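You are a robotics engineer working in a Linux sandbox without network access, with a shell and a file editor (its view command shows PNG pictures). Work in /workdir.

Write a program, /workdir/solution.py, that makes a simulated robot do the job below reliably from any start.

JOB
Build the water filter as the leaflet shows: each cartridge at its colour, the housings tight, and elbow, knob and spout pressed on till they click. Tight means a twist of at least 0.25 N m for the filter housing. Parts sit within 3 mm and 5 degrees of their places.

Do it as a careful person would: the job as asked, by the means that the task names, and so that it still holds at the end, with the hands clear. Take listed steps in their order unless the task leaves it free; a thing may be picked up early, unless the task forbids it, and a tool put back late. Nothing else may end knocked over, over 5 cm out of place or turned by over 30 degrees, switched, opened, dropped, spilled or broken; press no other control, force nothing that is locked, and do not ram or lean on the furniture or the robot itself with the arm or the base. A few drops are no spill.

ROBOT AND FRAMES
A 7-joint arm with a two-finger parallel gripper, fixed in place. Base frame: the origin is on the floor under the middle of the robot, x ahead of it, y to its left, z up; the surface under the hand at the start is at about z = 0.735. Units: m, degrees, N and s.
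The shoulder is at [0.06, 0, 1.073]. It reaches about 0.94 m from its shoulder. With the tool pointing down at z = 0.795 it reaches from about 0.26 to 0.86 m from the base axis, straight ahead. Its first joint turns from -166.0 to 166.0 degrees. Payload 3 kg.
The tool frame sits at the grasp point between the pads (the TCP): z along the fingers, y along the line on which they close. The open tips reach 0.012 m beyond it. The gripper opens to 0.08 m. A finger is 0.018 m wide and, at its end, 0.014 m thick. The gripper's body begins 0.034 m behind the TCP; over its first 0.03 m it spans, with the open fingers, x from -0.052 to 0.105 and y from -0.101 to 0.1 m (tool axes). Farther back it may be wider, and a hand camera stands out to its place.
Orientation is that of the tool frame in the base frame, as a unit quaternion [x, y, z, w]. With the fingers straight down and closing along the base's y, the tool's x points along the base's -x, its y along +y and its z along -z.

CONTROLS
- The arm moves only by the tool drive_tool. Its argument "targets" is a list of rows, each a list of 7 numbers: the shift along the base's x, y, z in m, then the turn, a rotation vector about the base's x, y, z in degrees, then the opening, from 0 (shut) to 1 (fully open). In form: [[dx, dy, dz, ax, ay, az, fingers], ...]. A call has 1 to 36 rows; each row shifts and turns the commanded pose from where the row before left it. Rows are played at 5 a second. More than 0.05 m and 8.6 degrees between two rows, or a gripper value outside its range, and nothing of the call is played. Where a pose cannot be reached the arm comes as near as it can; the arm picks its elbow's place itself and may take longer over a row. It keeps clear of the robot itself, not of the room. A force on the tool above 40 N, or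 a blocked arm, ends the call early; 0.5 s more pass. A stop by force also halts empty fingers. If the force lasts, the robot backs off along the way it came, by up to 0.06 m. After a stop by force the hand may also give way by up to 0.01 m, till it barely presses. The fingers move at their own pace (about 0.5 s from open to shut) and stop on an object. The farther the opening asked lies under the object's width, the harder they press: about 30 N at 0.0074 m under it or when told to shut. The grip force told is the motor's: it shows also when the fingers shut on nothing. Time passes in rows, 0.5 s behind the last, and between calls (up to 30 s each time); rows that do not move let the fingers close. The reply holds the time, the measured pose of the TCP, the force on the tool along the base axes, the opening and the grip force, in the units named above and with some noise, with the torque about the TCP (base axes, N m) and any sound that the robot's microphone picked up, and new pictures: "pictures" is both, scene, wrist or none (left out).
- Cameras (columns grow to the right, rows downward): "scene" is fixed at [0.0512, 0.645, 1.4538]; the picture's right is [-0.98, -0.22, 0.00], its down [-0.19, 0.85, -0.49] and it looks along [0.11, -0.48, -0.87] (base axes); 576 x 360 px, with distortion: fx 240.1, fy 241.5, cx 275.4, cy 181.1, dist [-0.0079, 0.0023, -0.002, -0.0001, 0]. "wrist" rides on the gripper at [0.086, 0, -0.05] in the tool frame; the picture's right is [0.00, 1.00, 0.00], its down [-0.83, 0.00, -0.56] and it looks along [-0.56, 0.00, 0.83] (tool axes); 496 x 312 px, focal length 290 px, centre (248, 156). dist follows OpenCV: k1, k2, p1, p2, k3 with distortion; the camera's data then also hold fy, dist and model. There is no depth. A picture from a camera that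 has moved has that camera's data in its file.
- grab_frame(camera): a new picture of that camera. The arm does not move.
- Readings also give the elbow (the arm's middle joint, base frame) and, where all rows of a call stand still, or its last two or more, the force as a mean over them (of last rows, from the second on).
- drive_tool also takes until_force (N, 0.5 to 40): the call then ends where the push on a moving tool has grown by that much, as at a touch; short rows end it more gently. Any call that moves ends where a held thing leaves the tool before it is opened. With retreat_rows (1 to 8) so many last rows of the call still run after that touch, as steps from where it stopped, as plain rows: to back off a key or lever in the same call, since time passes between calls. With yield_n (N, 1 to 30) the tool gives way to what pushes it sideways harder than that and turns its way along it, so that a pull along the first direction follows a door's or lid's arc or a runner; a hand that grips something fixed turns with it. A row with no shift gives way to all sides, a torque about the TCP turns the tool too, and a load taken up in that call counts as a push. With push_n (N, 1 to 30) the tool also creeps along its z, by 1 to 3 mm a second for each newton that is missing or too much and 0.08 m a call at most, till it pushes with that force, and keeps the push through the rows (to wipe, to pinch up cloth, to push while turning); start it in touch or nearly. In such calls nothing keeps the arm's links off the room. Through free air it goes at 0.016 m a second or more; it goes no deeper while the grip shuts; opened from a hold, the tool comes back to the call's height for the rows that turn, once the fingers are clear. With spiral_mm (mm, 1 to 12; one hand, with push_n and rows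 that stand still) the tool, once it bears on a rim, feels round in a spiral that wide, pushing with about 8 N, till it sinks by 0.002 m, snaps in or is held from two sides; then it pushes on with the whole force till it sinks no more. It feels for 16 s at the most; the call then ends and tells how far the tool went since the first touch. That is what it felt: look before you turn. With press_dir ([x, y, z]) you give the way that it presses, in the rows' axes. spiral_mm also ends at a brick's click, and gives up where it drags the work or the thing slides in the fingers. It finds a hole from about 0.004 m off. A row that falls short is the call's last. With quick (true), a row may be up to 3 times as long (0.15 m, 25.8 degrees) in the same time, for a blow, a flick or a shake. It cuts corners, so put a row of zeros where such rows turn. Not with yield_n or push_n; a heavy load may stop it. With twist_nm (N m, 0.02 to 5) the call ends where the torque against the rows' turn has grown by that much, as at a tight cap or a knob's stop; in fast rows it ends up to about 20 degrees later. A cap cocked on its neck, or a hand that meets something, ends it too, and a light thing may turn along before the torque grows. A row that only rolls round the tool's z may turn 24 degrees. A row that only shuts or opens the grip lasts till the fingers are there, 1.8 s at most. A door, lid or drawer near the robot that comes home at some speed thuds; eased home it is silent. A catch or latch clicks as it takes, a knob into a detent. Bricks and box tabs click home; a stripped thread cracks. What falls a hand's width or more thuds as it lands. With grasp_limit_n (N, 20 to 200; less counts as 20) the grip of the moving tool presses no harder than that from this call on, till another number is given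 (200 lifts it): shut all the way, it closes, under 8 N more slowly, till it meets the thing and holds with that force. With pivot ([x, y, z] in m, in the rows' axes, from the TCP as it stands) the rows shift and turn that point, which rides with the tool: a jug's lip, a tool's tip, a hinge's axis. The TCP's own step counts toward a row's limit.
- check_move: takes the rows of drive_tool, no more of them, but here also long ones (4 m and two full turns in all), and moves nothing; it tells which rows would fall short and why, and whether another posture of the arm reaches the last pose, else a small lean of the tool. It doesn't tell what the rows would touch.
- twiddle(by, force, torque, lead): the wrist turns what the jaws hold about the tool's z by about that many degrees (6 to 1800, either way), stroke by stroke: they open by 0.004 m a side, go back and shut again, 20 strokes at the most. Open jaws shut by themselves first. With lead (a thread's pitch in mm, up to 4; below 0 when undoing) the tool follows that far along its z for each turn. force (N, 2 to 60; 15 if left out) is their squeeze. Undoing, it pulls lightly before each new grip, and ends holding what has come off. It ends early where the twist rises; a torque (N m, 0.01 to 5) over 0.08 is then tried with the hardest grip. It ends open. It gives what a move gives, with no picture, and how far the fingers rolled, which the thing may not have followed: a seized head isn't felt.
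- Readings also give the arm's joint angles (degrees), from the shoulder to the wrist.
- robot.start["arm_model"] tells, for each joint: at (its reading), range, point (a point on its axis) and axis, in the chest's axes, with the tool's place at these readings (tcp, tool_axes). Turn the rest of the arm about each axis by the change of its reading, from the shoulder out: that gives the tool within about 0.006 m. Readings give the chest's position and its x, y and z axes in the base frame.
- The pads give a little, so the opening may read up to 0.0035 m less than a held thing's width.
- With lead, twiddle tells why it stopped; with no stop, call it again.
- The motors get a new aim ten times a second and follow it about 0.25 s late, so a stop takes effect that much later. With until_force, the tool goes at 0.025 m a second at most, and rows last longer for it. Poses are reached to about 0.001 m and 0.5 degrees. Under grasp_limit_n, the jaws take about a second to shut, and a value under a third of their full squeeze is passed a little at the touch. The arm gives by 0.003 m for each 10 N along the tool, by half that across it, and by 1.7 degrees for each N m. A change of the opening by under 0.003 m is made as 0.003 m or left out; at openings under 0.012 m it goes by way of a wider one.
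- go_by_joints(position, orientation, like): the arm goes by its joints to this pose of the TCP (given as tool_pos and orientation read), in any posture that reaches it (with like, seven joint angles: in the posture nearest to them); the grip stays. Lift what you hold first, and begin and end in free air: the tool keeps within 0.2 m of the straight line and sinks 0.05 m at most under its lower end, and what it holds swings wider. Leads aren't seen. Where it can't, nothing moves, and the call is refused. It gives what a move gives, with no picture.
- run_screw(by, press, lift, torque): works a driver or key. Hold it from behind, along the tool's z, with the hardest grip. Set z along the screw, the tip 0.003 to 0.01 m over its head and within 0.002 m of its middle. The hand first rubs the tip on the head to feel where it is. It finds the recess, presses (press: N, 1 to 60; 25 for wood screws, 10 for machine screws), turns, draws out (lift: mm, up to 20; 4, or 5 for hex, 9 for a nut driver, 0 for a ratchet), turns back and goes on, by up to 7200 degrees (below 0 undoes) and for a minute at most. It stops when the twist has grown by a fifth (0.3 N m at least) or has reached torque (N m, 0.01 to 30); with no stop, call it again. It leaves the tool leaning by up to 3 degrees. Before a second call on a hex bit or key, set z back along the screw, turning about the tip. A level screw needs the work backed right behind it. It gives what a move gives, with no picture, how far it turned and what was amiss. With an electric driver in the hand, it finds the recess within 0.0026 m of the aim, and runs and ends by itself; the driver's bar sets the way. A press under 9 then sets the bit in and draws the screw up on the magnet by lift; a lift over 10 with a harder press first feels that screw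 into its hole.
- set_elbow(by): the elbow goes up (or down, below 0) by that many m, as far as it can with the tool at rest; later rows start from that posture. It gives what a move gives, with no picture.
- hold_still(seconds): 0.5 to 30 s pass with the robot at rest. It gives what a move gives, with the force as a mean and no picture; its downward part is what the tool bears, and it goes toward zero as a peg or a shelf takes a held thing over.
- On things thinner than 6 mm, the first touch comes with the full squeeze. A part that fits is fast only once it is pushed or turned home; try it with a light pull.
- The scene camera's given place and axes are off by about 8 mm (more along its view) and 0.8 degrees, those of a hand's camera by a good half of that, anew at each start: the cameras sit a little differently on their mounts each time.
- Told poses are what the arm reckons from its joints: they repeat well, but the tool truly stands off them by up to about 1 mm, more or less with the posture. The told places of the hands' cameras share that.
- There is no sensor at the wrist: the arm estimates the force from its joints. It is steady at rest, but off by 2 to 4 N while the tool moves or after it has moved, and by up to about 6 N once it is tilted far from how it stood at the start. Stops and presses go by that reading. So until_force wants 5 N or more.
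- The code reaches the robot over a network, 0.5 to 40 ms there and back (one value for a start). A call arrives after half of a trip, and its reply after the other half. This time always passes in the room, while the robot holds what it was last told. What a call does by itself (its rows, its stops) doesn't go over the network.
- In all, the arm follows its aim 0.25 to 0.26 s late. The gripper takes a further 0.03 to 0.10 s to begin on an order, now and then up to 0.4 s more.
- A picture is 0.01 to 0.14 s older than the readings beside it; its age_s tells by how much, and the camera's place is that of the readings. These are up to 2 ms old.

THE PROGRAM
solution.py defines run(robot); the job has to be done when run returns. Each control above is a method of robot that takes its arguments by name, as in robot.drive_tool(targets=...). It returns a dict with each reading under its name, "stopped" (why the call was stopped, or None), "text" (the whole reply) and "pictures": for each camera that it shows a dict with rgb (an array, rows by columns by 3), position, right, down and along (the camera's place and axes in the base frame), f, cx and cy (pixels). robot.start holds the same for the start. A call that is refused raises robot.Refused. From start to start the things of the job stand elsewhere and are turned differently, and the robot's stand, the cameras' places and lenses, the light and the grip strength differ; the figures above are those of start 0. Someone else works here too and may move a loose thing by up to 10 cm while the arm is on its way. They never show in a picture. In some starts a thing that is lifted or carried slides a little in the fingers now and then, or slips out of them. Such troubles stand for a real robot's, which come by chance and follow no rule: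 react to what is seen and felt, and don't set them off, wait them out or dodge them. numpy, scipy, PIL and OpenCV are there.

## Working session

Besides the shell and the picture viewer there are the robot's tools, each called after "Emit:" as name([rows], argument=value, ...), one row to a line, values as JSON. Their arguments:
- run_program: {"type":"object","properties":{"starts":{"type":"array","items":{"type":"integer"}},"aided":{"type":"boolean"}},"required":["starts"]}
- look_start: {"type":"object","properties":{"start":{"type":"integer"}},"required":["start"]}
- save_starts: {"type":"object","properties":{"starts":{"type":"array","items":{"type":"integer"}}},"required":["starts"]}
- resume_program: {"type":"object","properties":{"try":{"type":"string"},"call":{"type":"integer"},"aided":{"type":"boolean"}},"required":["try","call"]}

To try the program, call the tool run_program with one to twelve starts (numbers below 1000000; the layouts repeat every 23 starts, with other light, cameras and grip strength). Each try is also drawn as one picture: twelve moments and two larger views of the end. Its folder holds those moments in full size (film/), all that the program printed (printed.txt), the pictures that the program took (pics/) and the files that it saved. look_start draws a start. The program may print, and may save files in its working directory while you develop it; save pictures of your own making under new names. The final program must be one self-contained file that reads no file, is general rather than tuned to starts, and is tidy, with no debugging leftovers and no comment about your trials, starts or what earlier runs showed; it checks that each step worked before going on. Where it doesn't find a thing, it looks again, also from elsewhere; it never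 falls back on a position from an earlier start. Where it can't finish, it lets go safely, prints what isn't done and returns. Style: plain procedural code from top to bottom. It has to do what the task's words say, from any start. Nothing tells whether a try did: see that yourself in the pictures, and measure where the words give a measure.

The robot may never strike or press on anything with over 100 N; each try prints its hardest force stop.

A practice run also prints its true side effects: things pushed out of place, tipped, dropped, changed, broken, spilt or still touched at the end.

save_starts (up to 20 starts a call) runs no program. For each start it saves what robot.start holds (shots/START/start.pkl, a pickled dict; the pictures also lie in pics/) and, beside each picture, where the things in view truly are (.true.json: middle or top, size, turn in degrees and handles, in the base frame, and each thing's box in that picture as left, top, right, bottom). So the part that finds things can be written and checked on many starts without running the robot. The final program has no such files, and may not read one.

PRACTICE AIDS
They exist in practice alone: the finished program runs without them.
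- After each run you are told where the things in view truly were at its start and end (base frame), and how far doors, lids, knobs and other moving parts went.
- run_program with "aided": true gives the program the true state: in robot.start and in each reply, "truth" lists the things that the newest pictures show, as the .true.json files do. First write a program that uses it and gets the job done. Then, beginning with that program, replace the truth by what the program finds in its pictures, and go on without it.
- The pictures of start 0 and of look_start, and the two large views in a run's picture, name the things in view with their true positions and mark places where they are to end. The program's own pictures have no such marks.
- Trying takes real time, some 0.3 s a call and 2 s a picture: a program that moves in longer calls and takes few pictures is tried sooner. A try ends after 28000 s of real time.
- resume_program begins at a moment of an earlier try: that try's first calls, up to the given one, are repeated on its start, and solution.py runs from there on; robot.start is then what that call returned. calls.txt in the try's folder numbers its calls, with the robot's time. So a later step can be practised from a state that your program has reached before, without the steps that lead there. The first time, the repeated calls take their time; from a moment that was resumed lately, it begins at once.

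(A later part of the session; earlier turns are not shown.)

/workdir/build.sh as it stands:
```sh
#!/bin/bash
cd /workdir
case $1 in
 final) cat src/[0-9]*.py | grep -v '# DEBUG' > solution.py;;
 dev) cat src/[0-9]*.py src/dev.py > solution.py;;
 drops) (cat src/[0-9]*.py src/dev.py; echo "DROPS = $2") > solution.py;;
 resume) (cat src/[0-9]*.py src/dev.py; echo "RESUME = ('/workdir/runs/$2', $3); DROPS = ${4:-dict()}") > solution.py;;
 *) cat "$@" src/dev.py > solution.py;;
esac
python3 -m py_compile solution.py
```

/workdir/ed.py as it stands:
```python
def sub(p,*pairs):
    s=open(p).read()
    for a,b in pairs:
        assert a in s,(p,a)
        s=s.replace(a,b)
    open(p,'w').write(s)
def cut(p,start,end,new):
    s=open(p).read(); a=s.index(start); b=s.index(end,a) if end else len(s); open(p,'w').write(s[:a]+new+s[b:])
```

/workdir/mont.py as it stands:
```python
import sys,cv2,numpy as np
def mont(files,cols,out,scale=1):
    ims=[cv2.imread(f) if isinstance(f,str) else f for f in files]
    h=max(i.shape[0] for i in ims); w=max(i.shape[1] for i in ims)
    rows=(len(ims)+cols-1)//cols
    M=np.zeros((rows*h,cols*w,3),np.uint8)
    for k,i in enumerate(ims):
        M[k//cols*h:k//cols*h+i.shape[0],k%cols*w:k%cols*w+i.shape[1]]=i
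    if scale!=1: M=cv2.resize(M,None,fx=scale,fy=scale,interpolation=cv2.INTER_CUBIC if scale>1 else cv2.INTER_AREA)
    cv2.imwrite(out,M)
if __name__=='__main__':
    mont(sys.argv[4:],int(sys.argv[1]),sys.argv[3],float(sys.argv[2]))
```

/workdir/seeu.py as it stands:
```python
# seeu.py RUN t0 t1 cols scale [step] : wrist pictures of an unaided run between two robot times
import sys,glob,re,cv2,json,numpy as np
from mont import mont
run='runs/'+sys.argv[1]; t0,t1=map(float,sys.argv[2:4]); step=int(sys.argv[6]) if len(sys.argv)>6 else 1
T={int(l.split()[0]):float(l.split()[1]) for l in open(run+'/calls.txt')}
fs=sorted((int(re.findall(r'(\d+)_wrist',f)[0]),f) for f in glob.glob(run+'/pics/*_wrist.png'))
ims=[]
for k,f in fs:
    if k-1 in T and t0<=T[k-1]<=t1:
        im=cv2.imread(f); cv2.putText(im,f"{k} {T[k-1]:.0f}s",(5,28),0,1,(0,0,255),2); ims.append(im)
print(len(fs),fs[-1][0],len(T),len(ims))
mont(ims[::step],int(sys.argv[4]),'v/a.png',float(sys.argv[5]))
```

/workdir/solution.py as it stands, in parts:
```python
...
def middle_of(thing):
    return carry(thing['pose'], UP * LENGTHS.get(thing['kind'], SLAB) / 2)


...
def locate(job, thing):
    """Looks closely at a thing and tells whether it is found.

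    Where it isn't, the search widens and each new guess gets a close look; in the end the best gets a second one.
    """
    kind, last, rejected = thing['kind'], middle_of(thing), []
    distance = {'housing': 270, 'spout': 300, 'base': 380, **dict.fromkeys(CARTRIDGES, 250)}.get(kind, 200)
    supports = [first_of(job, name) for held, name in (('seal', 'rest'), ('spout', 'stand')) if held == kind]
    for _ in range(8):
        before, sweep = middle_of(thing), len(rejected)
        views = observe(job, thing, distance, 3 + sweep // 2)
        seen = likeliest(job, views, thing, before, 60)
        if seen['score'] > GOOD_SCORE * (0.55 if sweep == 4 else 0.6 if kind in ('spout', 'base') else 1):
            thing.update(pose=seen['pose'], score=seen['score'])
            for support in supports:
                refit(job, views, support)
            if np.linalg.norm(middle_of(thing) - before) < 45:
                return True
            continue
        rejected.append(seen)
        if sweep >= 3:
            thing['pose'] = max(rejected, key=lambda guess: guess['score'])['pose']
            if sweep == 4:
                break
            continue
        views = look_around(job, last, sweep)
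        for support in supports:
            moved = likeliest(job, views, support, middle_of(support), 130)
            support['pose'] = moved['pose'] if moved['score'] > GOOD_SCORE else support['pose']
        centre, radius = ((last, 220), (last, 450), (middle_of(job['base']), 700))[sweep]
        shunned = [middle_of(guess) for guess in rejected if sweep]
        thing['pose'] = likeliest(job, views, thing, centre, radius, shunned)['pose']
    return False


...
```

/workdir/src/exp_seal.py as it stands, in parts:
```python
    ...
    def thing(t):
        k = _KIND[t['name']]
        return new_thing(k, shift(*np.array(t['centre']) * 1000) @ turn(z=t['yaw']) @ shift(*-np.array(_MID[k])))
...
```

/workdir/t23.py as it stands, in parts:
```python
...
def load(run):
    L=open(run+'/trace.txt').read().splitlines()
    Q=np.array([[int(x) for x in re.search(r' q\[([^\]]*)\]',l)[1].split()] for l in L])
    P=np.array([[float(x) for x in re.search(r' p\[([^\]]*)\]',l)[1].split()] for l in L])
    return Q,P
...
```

View /workdir/v/a.png

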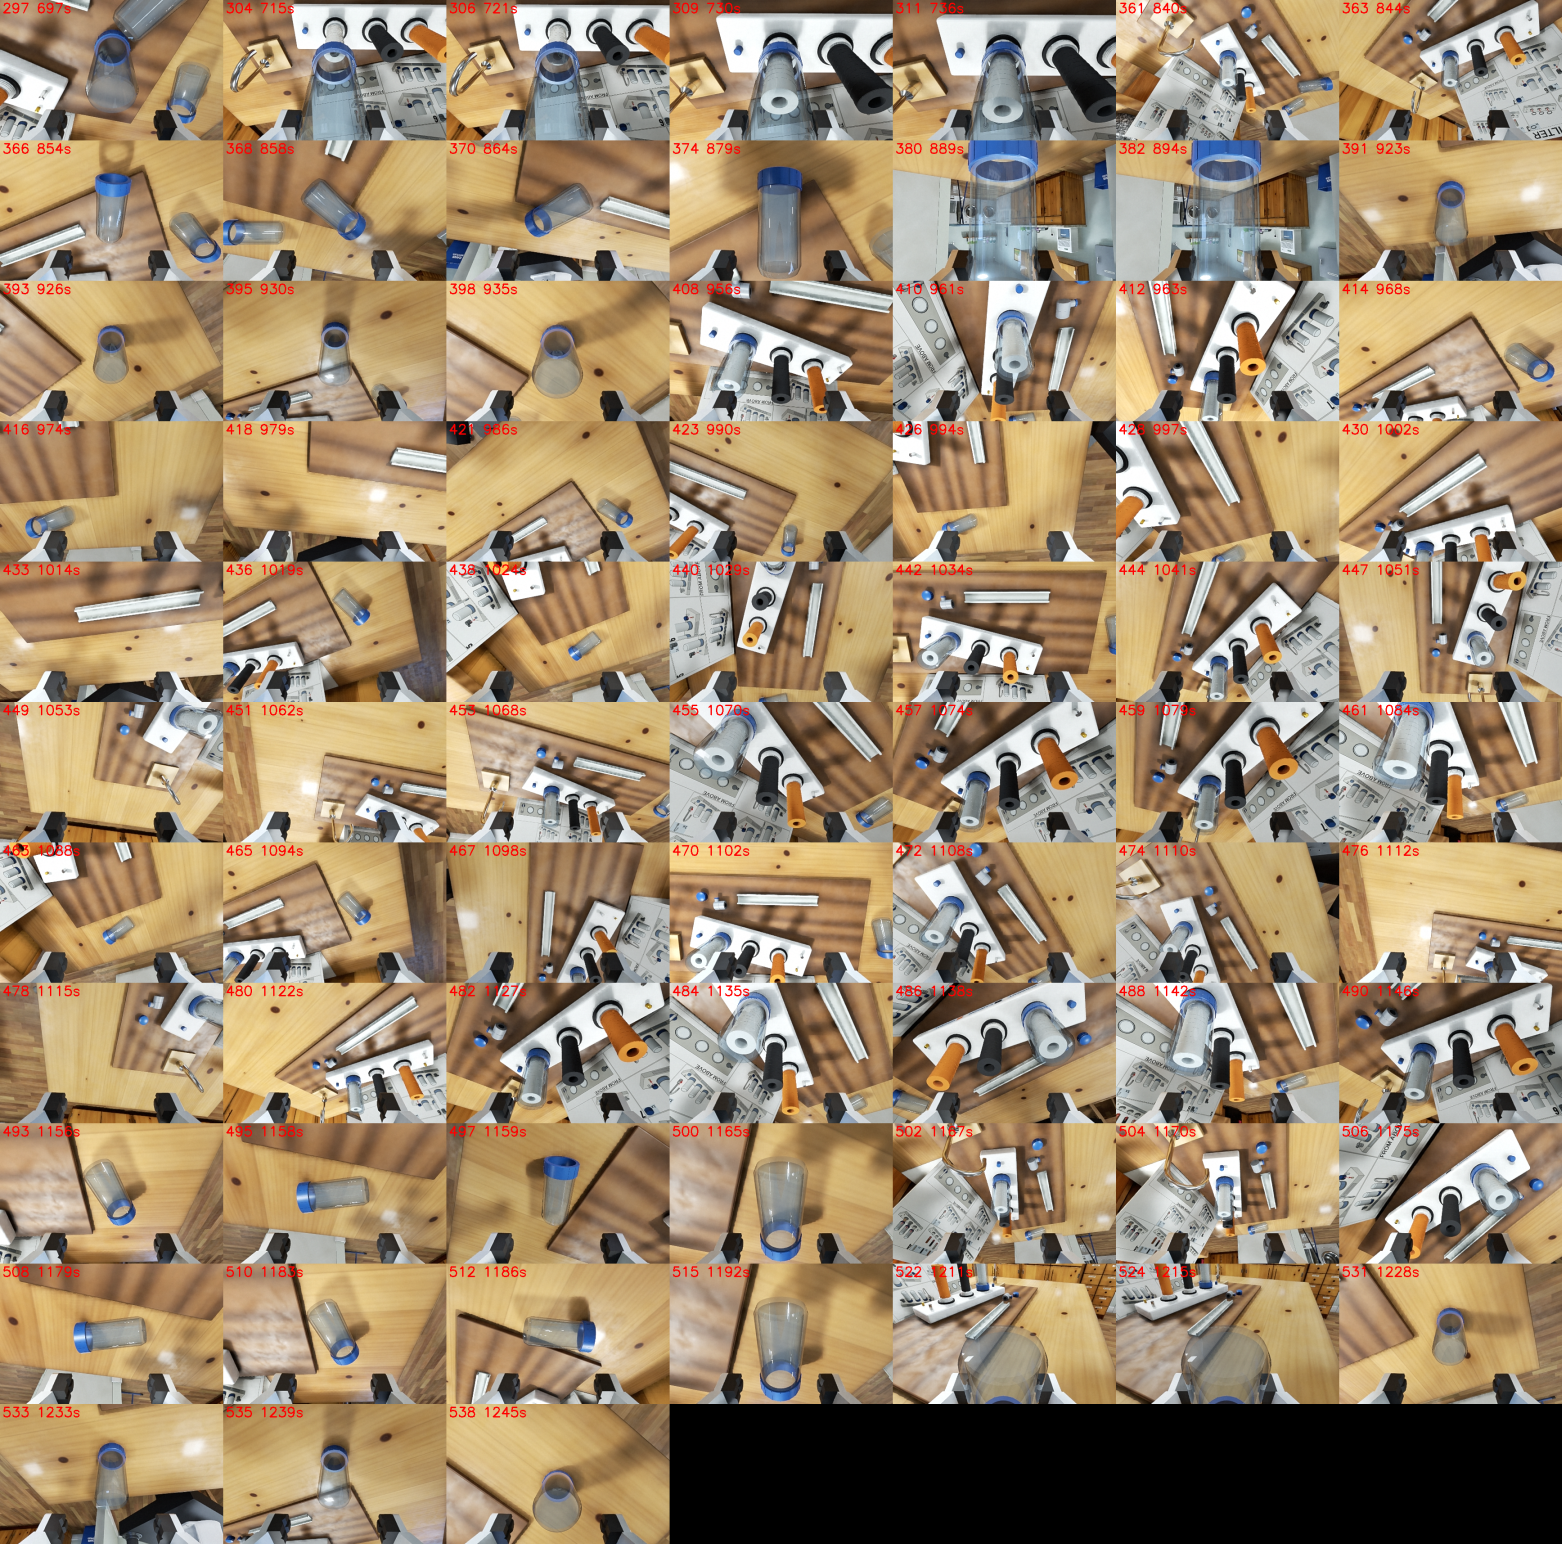

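```bash
cd /workdir && python seeu.py 050_start202 1245 1560 7 0.42; awk '$2>930 && $2<957' runs/050_start202/calls.txt | tr '\n' ';'
```

```text
780 1825 1751 61
394 930.4 s drive_tool;395 931.1 s drive_tool;396 934.4 s drive_tool;397 935.2 s drive_tool;398 937.3 s drive_tool;399 938.0 s drive_tool;400 939.8 s drive_tool;401 940.5 s drive_tool;402 944.3 s drive_tool;403 945.0 s drive_tool;404 947.2 s drive_tool;405 947.9 s drive_tool;406 955.2 s drive_tool;407 955.9 s drive_tool;
```

View /workdir/v/a.png

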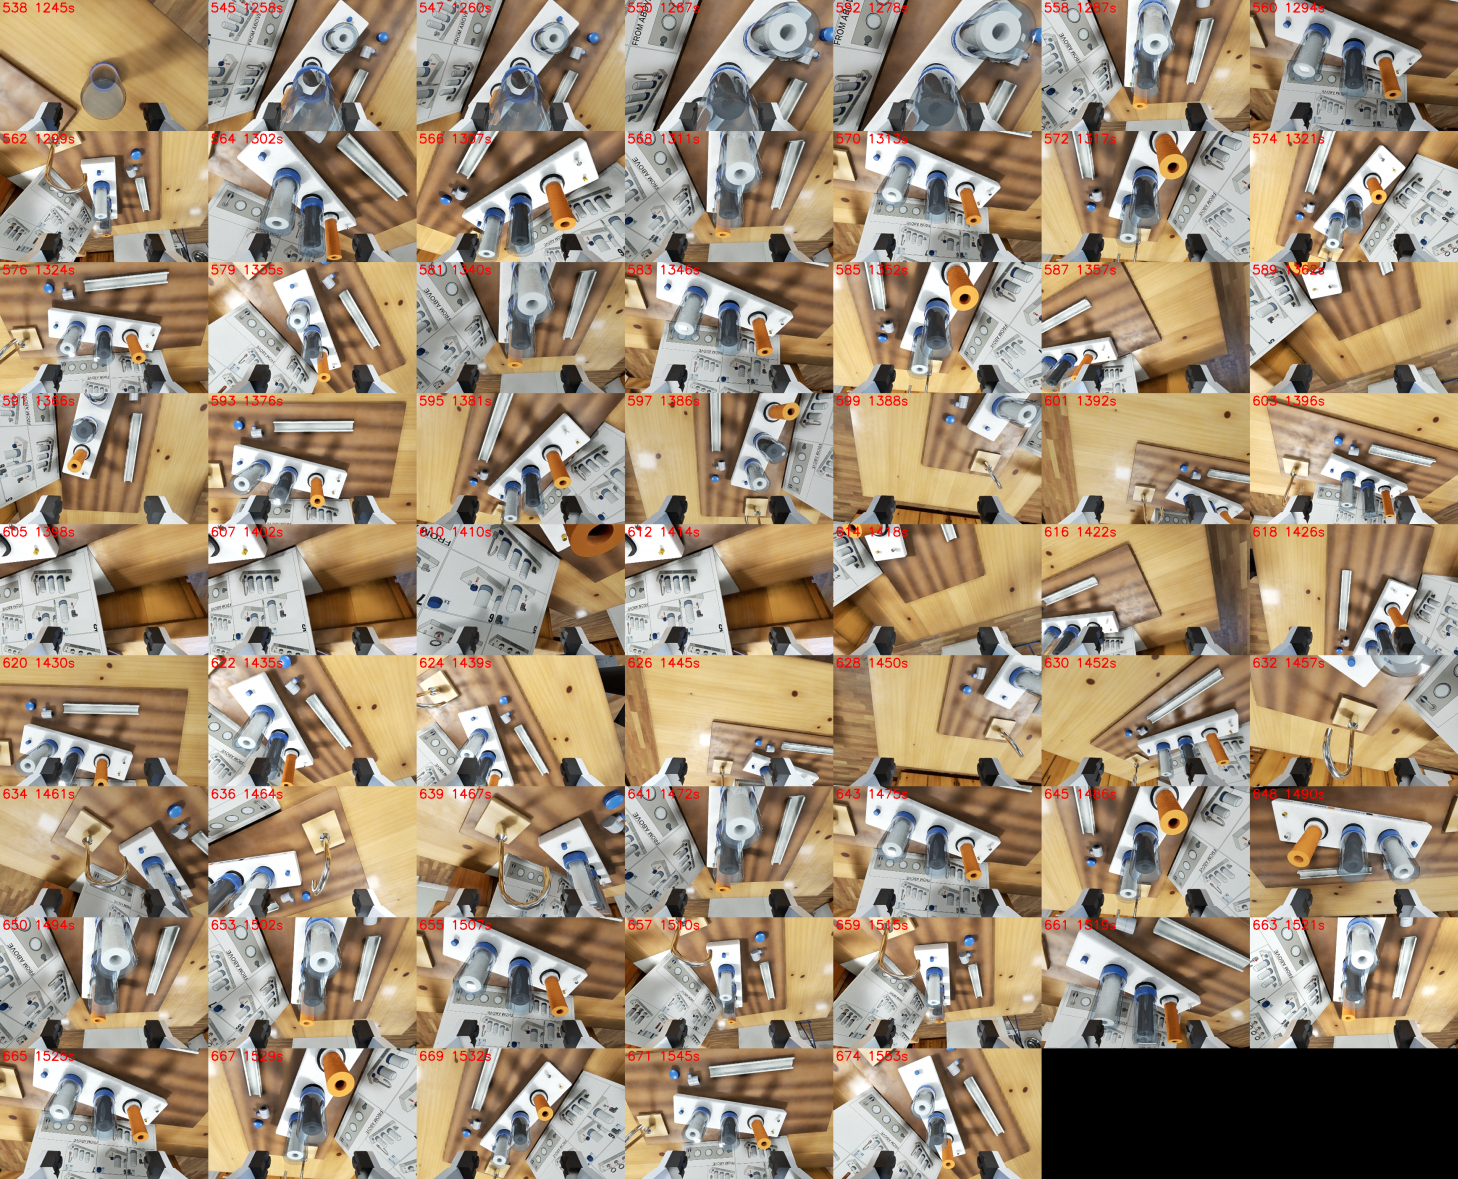

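```bash
cd /workdir && cat runs/050_start202/pics/414_wrist.json | head -c 600; echo; cat > t50.py <<'EOF'
import sys,json,numpy as np
def meet(run,ks):
    A=np.zeros((3,3)); b=np.zeros(3)
    for k in ks:
        d=json.load(open(f'runs/{run}/pics/{k:03d}_wrist.json')); p=np.array(d['position']); a=np.array(d['along']); M=np.eye(3)-np.outer(a,a); A+=M; b+=M@p
    return (np.linalg.solve(A,b)*1000).round()
for ks in ((366,368,370),(391,393,395),(414,416,418),(482,484,486,488,490),(531,533,535)): print(ks,meet('050_start202',ks))
EOF
python t50.py
```

```text
{"position": [0.1141, 0.5088, 0.9843], "right": [-0.1679, 0.9858, 0.0039], "down": [0.7552, 0.1262, 0.6432], "along": [0.6336, 0.1109, -0.7657], "f": 290.4, "cx": 248.0, "cy": 156.0, "age_s": 0.034}
(366, 368, 370) [297. 540. 774.]
(391, 393, 395) [150. 503. 796.]
(414, 416, 418) [260. 534. 807.]
(482, 484, 486, 488, 490) [620. 443. 843.]
(531, 533, 535) [151. 504. 797.]
```

```bash
cd /workdir && cat src/60_finding.py | sed -n 165,313p
```

```text
        return [yaws, tipped(kind, 90, [-100]), tipped(kind, 90, [100]), lying, tipped(kind, 54, [180]), upturned]
    return [yaws[:1], lying[:18] if kind in CARTRIDGES else lying] + [upturned[:1]] * (kind == 'knob')


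def propped_ways(kind):
    """Further ways, in which a part that has fallen may lean on something."""
    if kind not in LENGTHS or kind in ('seal', 'spout'):
        return []
    tilts = (30, 55, 75) if kind in CARTRIDGES else (30, 55, 75, 88, 102, 125, 150)
    return [tipped(kind, tilt, np.arange(0, 360, 36) if kind == 'elbow' else [0]) for tilt in tilts]


def upright(thing):
    return abs(thing['pose'][2, 2]) > np.cos(np.radians(2))


def rests_level(thing):
    """Whether a thing is taken to rest flat on the ground, so that only its place and heading have to be found."""
    flat = abs(angle_between(thing['pose'][:3, 2], UP) - FLAT_TILTS.get(thing['kind'], np.inf)) < 0.1
    return flat or upright(thing) and thing['kind'] != 'spout'


def refit(job, views, thing, windows=(4, 3, 2, 1.5)):
    """Fits a thing's pose to the pictures and tells how well its outline matches."""
    level = rests_level(thing)
    height = 0.3 if thing['kind'] in LENGTHS else 0.01
    edges = fit(job, views, [thing], [4, 4, height, 0.01, 0.01, 5] if level else [4, 4, 4, 4, 4, 6], windows)[0]
    if not level:
        ground = ground_height(job, carry(thing['pose'], skin(thing['shape'][0], 0))).min()
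        thing['pose'] = shift(z=np.clip(ground - heights_of(thing)[0], 0, 1.5)) @ thing['pose']
    return edges


def polish(thing, merit, spread, frame, count=150):
    """Tries ever smaller changes of a thing's pose, along the axes of a frame, and keeps those of most merit."""
    random = np.random.default_rng(0)
    for scale in (1, 0.7, 0.5, 0.3, 0.15):
        changes = np.vstack([np.zeros(6), scale * random.normal(size=(count, 6)) * spread])
        poses = frame @ shift(*changes[:, :3].T) @ turn(*changes[:, 3:].T) @ inverse(frame) @ thing['pose']
        thing['pose'] = poses[np.argmax(merit(poses))]


def edge_merit(job, views, thing):
    """A measure, for poses near a held thing's own, of how much of its outline lies on edges in all the pictures."""
    view, camera = views[-1], camera_of(job, views[-1])
    points, runs = visible_outline(thing, [], view, camera)
    normals = unit(project(view, camera, points + 0.1 * runs) - project(view, camera, points))[:, ::-1] * [1, -1]
    points = carry(inverse(thing['pose']), points)
    smooth = [cv2.GaussianBlur(other['rgb'], (0, 0), 1.5) for other in views]
    slopes = [[cv2.Sobel(rgb, cv2.CV_32F, 1 - k, k) / 8 * view['free'][..., None] for k in (0, 1)] for rgb in smooth]

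    def merit(poses):
        pixels = project(view, camera, carry(poses, points))
        across = [sum(sample(slope[k], pixels) * normals[:, k, None] for k in (0, 1)) for slope in slopes]
        return np.tanh(np.linalg.norm(across, axis=-1).min(0) / 0.05).sum(1) / max(len(points), 20)
    return merit


def promising(job, views, masks, kind, ways, places):
    """Those of the places at which the pictures show a thing's colour."""
    if kind == 'board':
        return places
    core = [(0, 0, CORE_HEIGHTS.get(kind, 16))]
    if kind == 'seal' and len(ways) == 1:
        core = carry(ways[0], skin(SHAPES[kind][0], -5))
    elif kind != 'seal' and ways[0, 2, 2] < 0.99:
        core = carry(ways[0], [UP * LENGTHS[kind] / 2])
    colour = shown_as(SHAPES[kind][kind == 'housing']['colour'], ways[0])
    hint = in_batches(lambda some: belief(job, views, masks, colour, some[:, None] + core).mean(1), places, 20000)
    return places[np.argsort(-hint)[:np.clip(np.sum(hint > 0.5), 1000 if kind == 'base' else 50, 1500)]]


def settle(job, views, masks, model, poses, margin):
    """The thing like a model that matches the pictures best, from the best of some poses on, with its score."""
    merit = partial(likeness, job, views, masks, model, margin=margin)
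    thing = dict(model, pose=poses[np.argmax(merit(poses))])
    spread = [margin / 2, margin / 2, 0, 0, 0, 3] if rests_level(thing) else [2, 2, 2, 3, 3, 4]
    polish(thing, merit, spread, shift(*middle_of(thing)))
    edges = refit(job, views, thing, (margin, 0.7 * margin, 3, 2, 1.5))
    return dict(thing, score=edges * merit(thing['pose'][None])[0])


def best_of(job, views, masks, model, ways, places, margin):
    """The thing like a model that matches the pictures best, of those that rest in these ways at these places."""
    poses = (shift(*promising(job, views, masks, model['kind'], ways, places).T)[:, None] @ ways).reshape(-1, 4, 4)
    scores = in_batches(partial(likeness, job, views, masks, model, margin=margin, quick=True), poses, 20000)
    return settle(job, views, masks, model, poses[np.argsort(-scores)[:800]], margin)


def trace_spout(job, views, masks, model, centre):
    """A few guesses at the spout near a place, leaning in any way: straight runs of chrome with the bend at an end."""
    def best(sets, count):
        scores = in_batches(lambda some: belief(job, views, masks, 'sheen', some).mean(1), sets, 10000)
        return np.argsort(-scores)[:count]
    span, solids = np.arange(-140, 141, 4), [TABLE_TOP] + solids_of(job['things'])
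    points = np.stack(grid(centre[0] + span, centre[1] + span, np.arange(TABLE + 4, BOARD + 130, 4)), 1)
    points = points[best(points[:, None], 20000)]
    points = points[np.argsort(gaps(points, solids) < 2, kind='stable')[:6000]]
    starts, ends = np.random.default_rng(0).choice(points, (2, 200000))
    ways = unit(ends - starts)
    runs = best(starts[:, None] + np.arange(0, 121, 12)[:, None] * ways[:, None], 100)
    swings = unit(np.cross(UP, ways[runs])) * angle_between(UP, ways[runs])[:, None]
    axes = shift(*(starts + 60 * ways)[runs].T) @ turn(*swings.T)
    placings = turn(x=[0, 180])[:, None, None] @ shift(z=np.arange(-110, -40, 6))[:, None] @ SPINS
    poses = (axes[:, None] @ placings.reshape(-1, 4, 4)).reshape(-1, 4, 4)
    line = [(0, 0, z) for z in range(5, 130, 15)] + [on_bend(angle) for angle in range(0, 211, 15)]
    poses = poses[best(carry(poses, line), 8000)]
    poses, guesses = poses[gaps(carry(poses, line), solids).min(1) > -2], []
    while len(poses) and len(guesses) < 3:
        alike = separation(poses, poses[0]) < 50
        guesses.append(settle(job, views, masks, model, poses[alike][:400], 5))
        poses = poses[~alike]
    return guesses


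def search(job, views, model, centre, radius, shunned=()):
    """The likeliest new thing like a model within a radius, away from the shunned places, with a score up to one."""
    kind, masks = model['kind'], [unexplained(job, view, things_but(job, job['held'])) for view in views]
    margin = {'board': 14, 'base': 10}.get(kind, 5)
    span = np.arange(-radius, radius, 0.8 * margin)
    places = np.stack(grid(centre[0] + span, centre[1] + span, [0]), 1)
    places = places[(np.hypot(*(places - centre)[:, :2].T) < radius) & (np.hypot(*(places - SHOULDER)[:, :2].T) < 1100)]
    for place in shunned:
        places = places[np.hypot(*(places - place)[:, :2].T) > 30]
    places[:, 2] = BOARD if kind in ('board', 'base') else ground_height(job, places)
    if kind == 'stand' and (places[:, 2] > TABLE).any():
        places = places[places[:, 2] > TABLE]
    found, propped = [best_of(job, views, masks, model, ways, places, margin) for ways in resting_ways(kind)], []
    if kind == 'spout':
        places = (centre, middle_of(max(found, key=lambda thing: thing['score'])))
        propped = [guess for place in places for guess in trace_spout(job, views, masks, model, place)]
    elif max(thing['score'] for thing in found) < GOOD_SCORE:
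        places = np.vstack([places, places[places[:, 2] > BOARD] * [1, 1, 0] + BOARD * UP])
        propped = [best_of(job, views, masks, model, ways, places, margin) for ways in propped_ways(kind)]
    found += [dict(thing, score=thing['score'] - 0.03) for thing in propped]
    return max(found, key=lambda thing: thing['score'] + 0.03 * (thing is found[0]))


def search_spout(job, views, stand):
    """The spout as it sits on its stand."""
    thing, masks = new_thing('spout'), [unexplained(job, view, things_but(job, stand)) for view in views]
    merit = partial(likeness, job, views, masks, thing, margin=6)
    yaw, lean = grid(np.arange(0, 360, 4), (0, 3, 6))
    poses = stand['pose'] @ shift(z=13.5) @ turn(z=yaw) @ turn(x=lean)
    thing['pose'] = poses[np.argmax(merit(poses))]
    polish(thing, merit, [0.3, 0.3, 0, 1.2, 1.2, 3], stand['pose'] @ shift(z=22))
    edges = fit(job, views, [thing], [0.5, 0.5, 0.8, 2, 2, 3], (4, 3, 2, 1.5))[0]
    return dict(thing, score=edges * merit(thing['pose'][None])[0])
```

```bash
cd /workdir && cat > t51.py <<'EOF'
import glob,re,numpy as np,collections
vec=lambda s:np.array([float(x) for x in s.split()])
D=collections.defaultdict(list)
for f in sorted(glob.glob('runs/0[234]*/out.txt')):
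    L=open(f).read().splitlines()
    for i,l in enumerate(L):
        m=re.match(r'!! dropped (\w+) (\d+)',l)
        if not m: continue
        kind=m[1]; start=None; end=None
        for q in L[i+1:]:
            a=re.match(r'   likeliest '+kind+r' 60 .* at \[(.*?)\] moved \[(.*?)\]',q)
            if a and start is None: start=vec(a[1])-vec(a[2])
            b=re.match(r"\[\d+ p\d+\] \('(\w+)'.*? at \[(.*?)\] up(\S+)",q)
            if b:
                if b[1]==kind: end=vec(b[2]); up=float(b[3])
                break
        if start is not None: D['cartridge' if kind in('sediment','carbon','mineral') else kind].append((f[5:18],m[2],start.round(),None if end is None else (round(np.hypot(*(end-start)[:2])),up)))
for k in ('housing','cartridge'):
    print(k,len(D[k]),'standing',sum(1 for d in D[k] if d[3] and abs(d[3][1])>.95))
    print(sorted(d[3][0] for d in D[k] if d[3]))
    print([d[:3] for d in D[k] if not d[3]])
EOF
python t51.py
```

```text
housing 10 standing 4
[0, 1, 36, 44, 58, 59, 124, 134, 135]
[('043_start118/', '536', array([641., 216., 808.]))]
cartridge 3 standing 1
[13, 73, 79]
[]
```

```bash
cd /workdir && cat > e3.py <<'EOF'
from ed import sub
sub('src/65_looking.py',
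("    kind, last, rejected = thing['kind'], middle_of(thing), []\n","    kind, known, last, rejected = thing['kind'], thing['pose'], middle_of(thing), []\n"),
('''        if sweep >= 3:
            thing['pose'] = max(rejected, key=lambda guess: guess['score'])['pose']
            if sweep == 4:
                break
            continue
''','''        if sweep == 4:
            thing['pose'] = known
            break
        if sweep == 3:
            thing['pose'] = max(rejected, key=lambda guess: guess['score'])['pose']
            continue
'''))
EOF
PYTHONPATH=. python e3.py && ./build.sh final && python lint.py; awk 'length>120{print FILENAME": "FNR}' solution.py; diff final_v2.py solution.py
```

```text
unused top ['run']
run unused set() undefined {'trouble'} shadows set()
[]
1166c1166
<     kind, last, rejected = thing['kind'], middle_of(thing), []
---
>     kind, known, last, rejected = thing['kind'], thing['pose'], middle_of(thing), []
1181c1181,1184
<         if sweep >= 3:
---
>         if sweep == 4:
>             thing['pose'] = known
>             break
>         if sweep == 3:
1183,1184d1185
<             if sweep == 4:
<                 break
```

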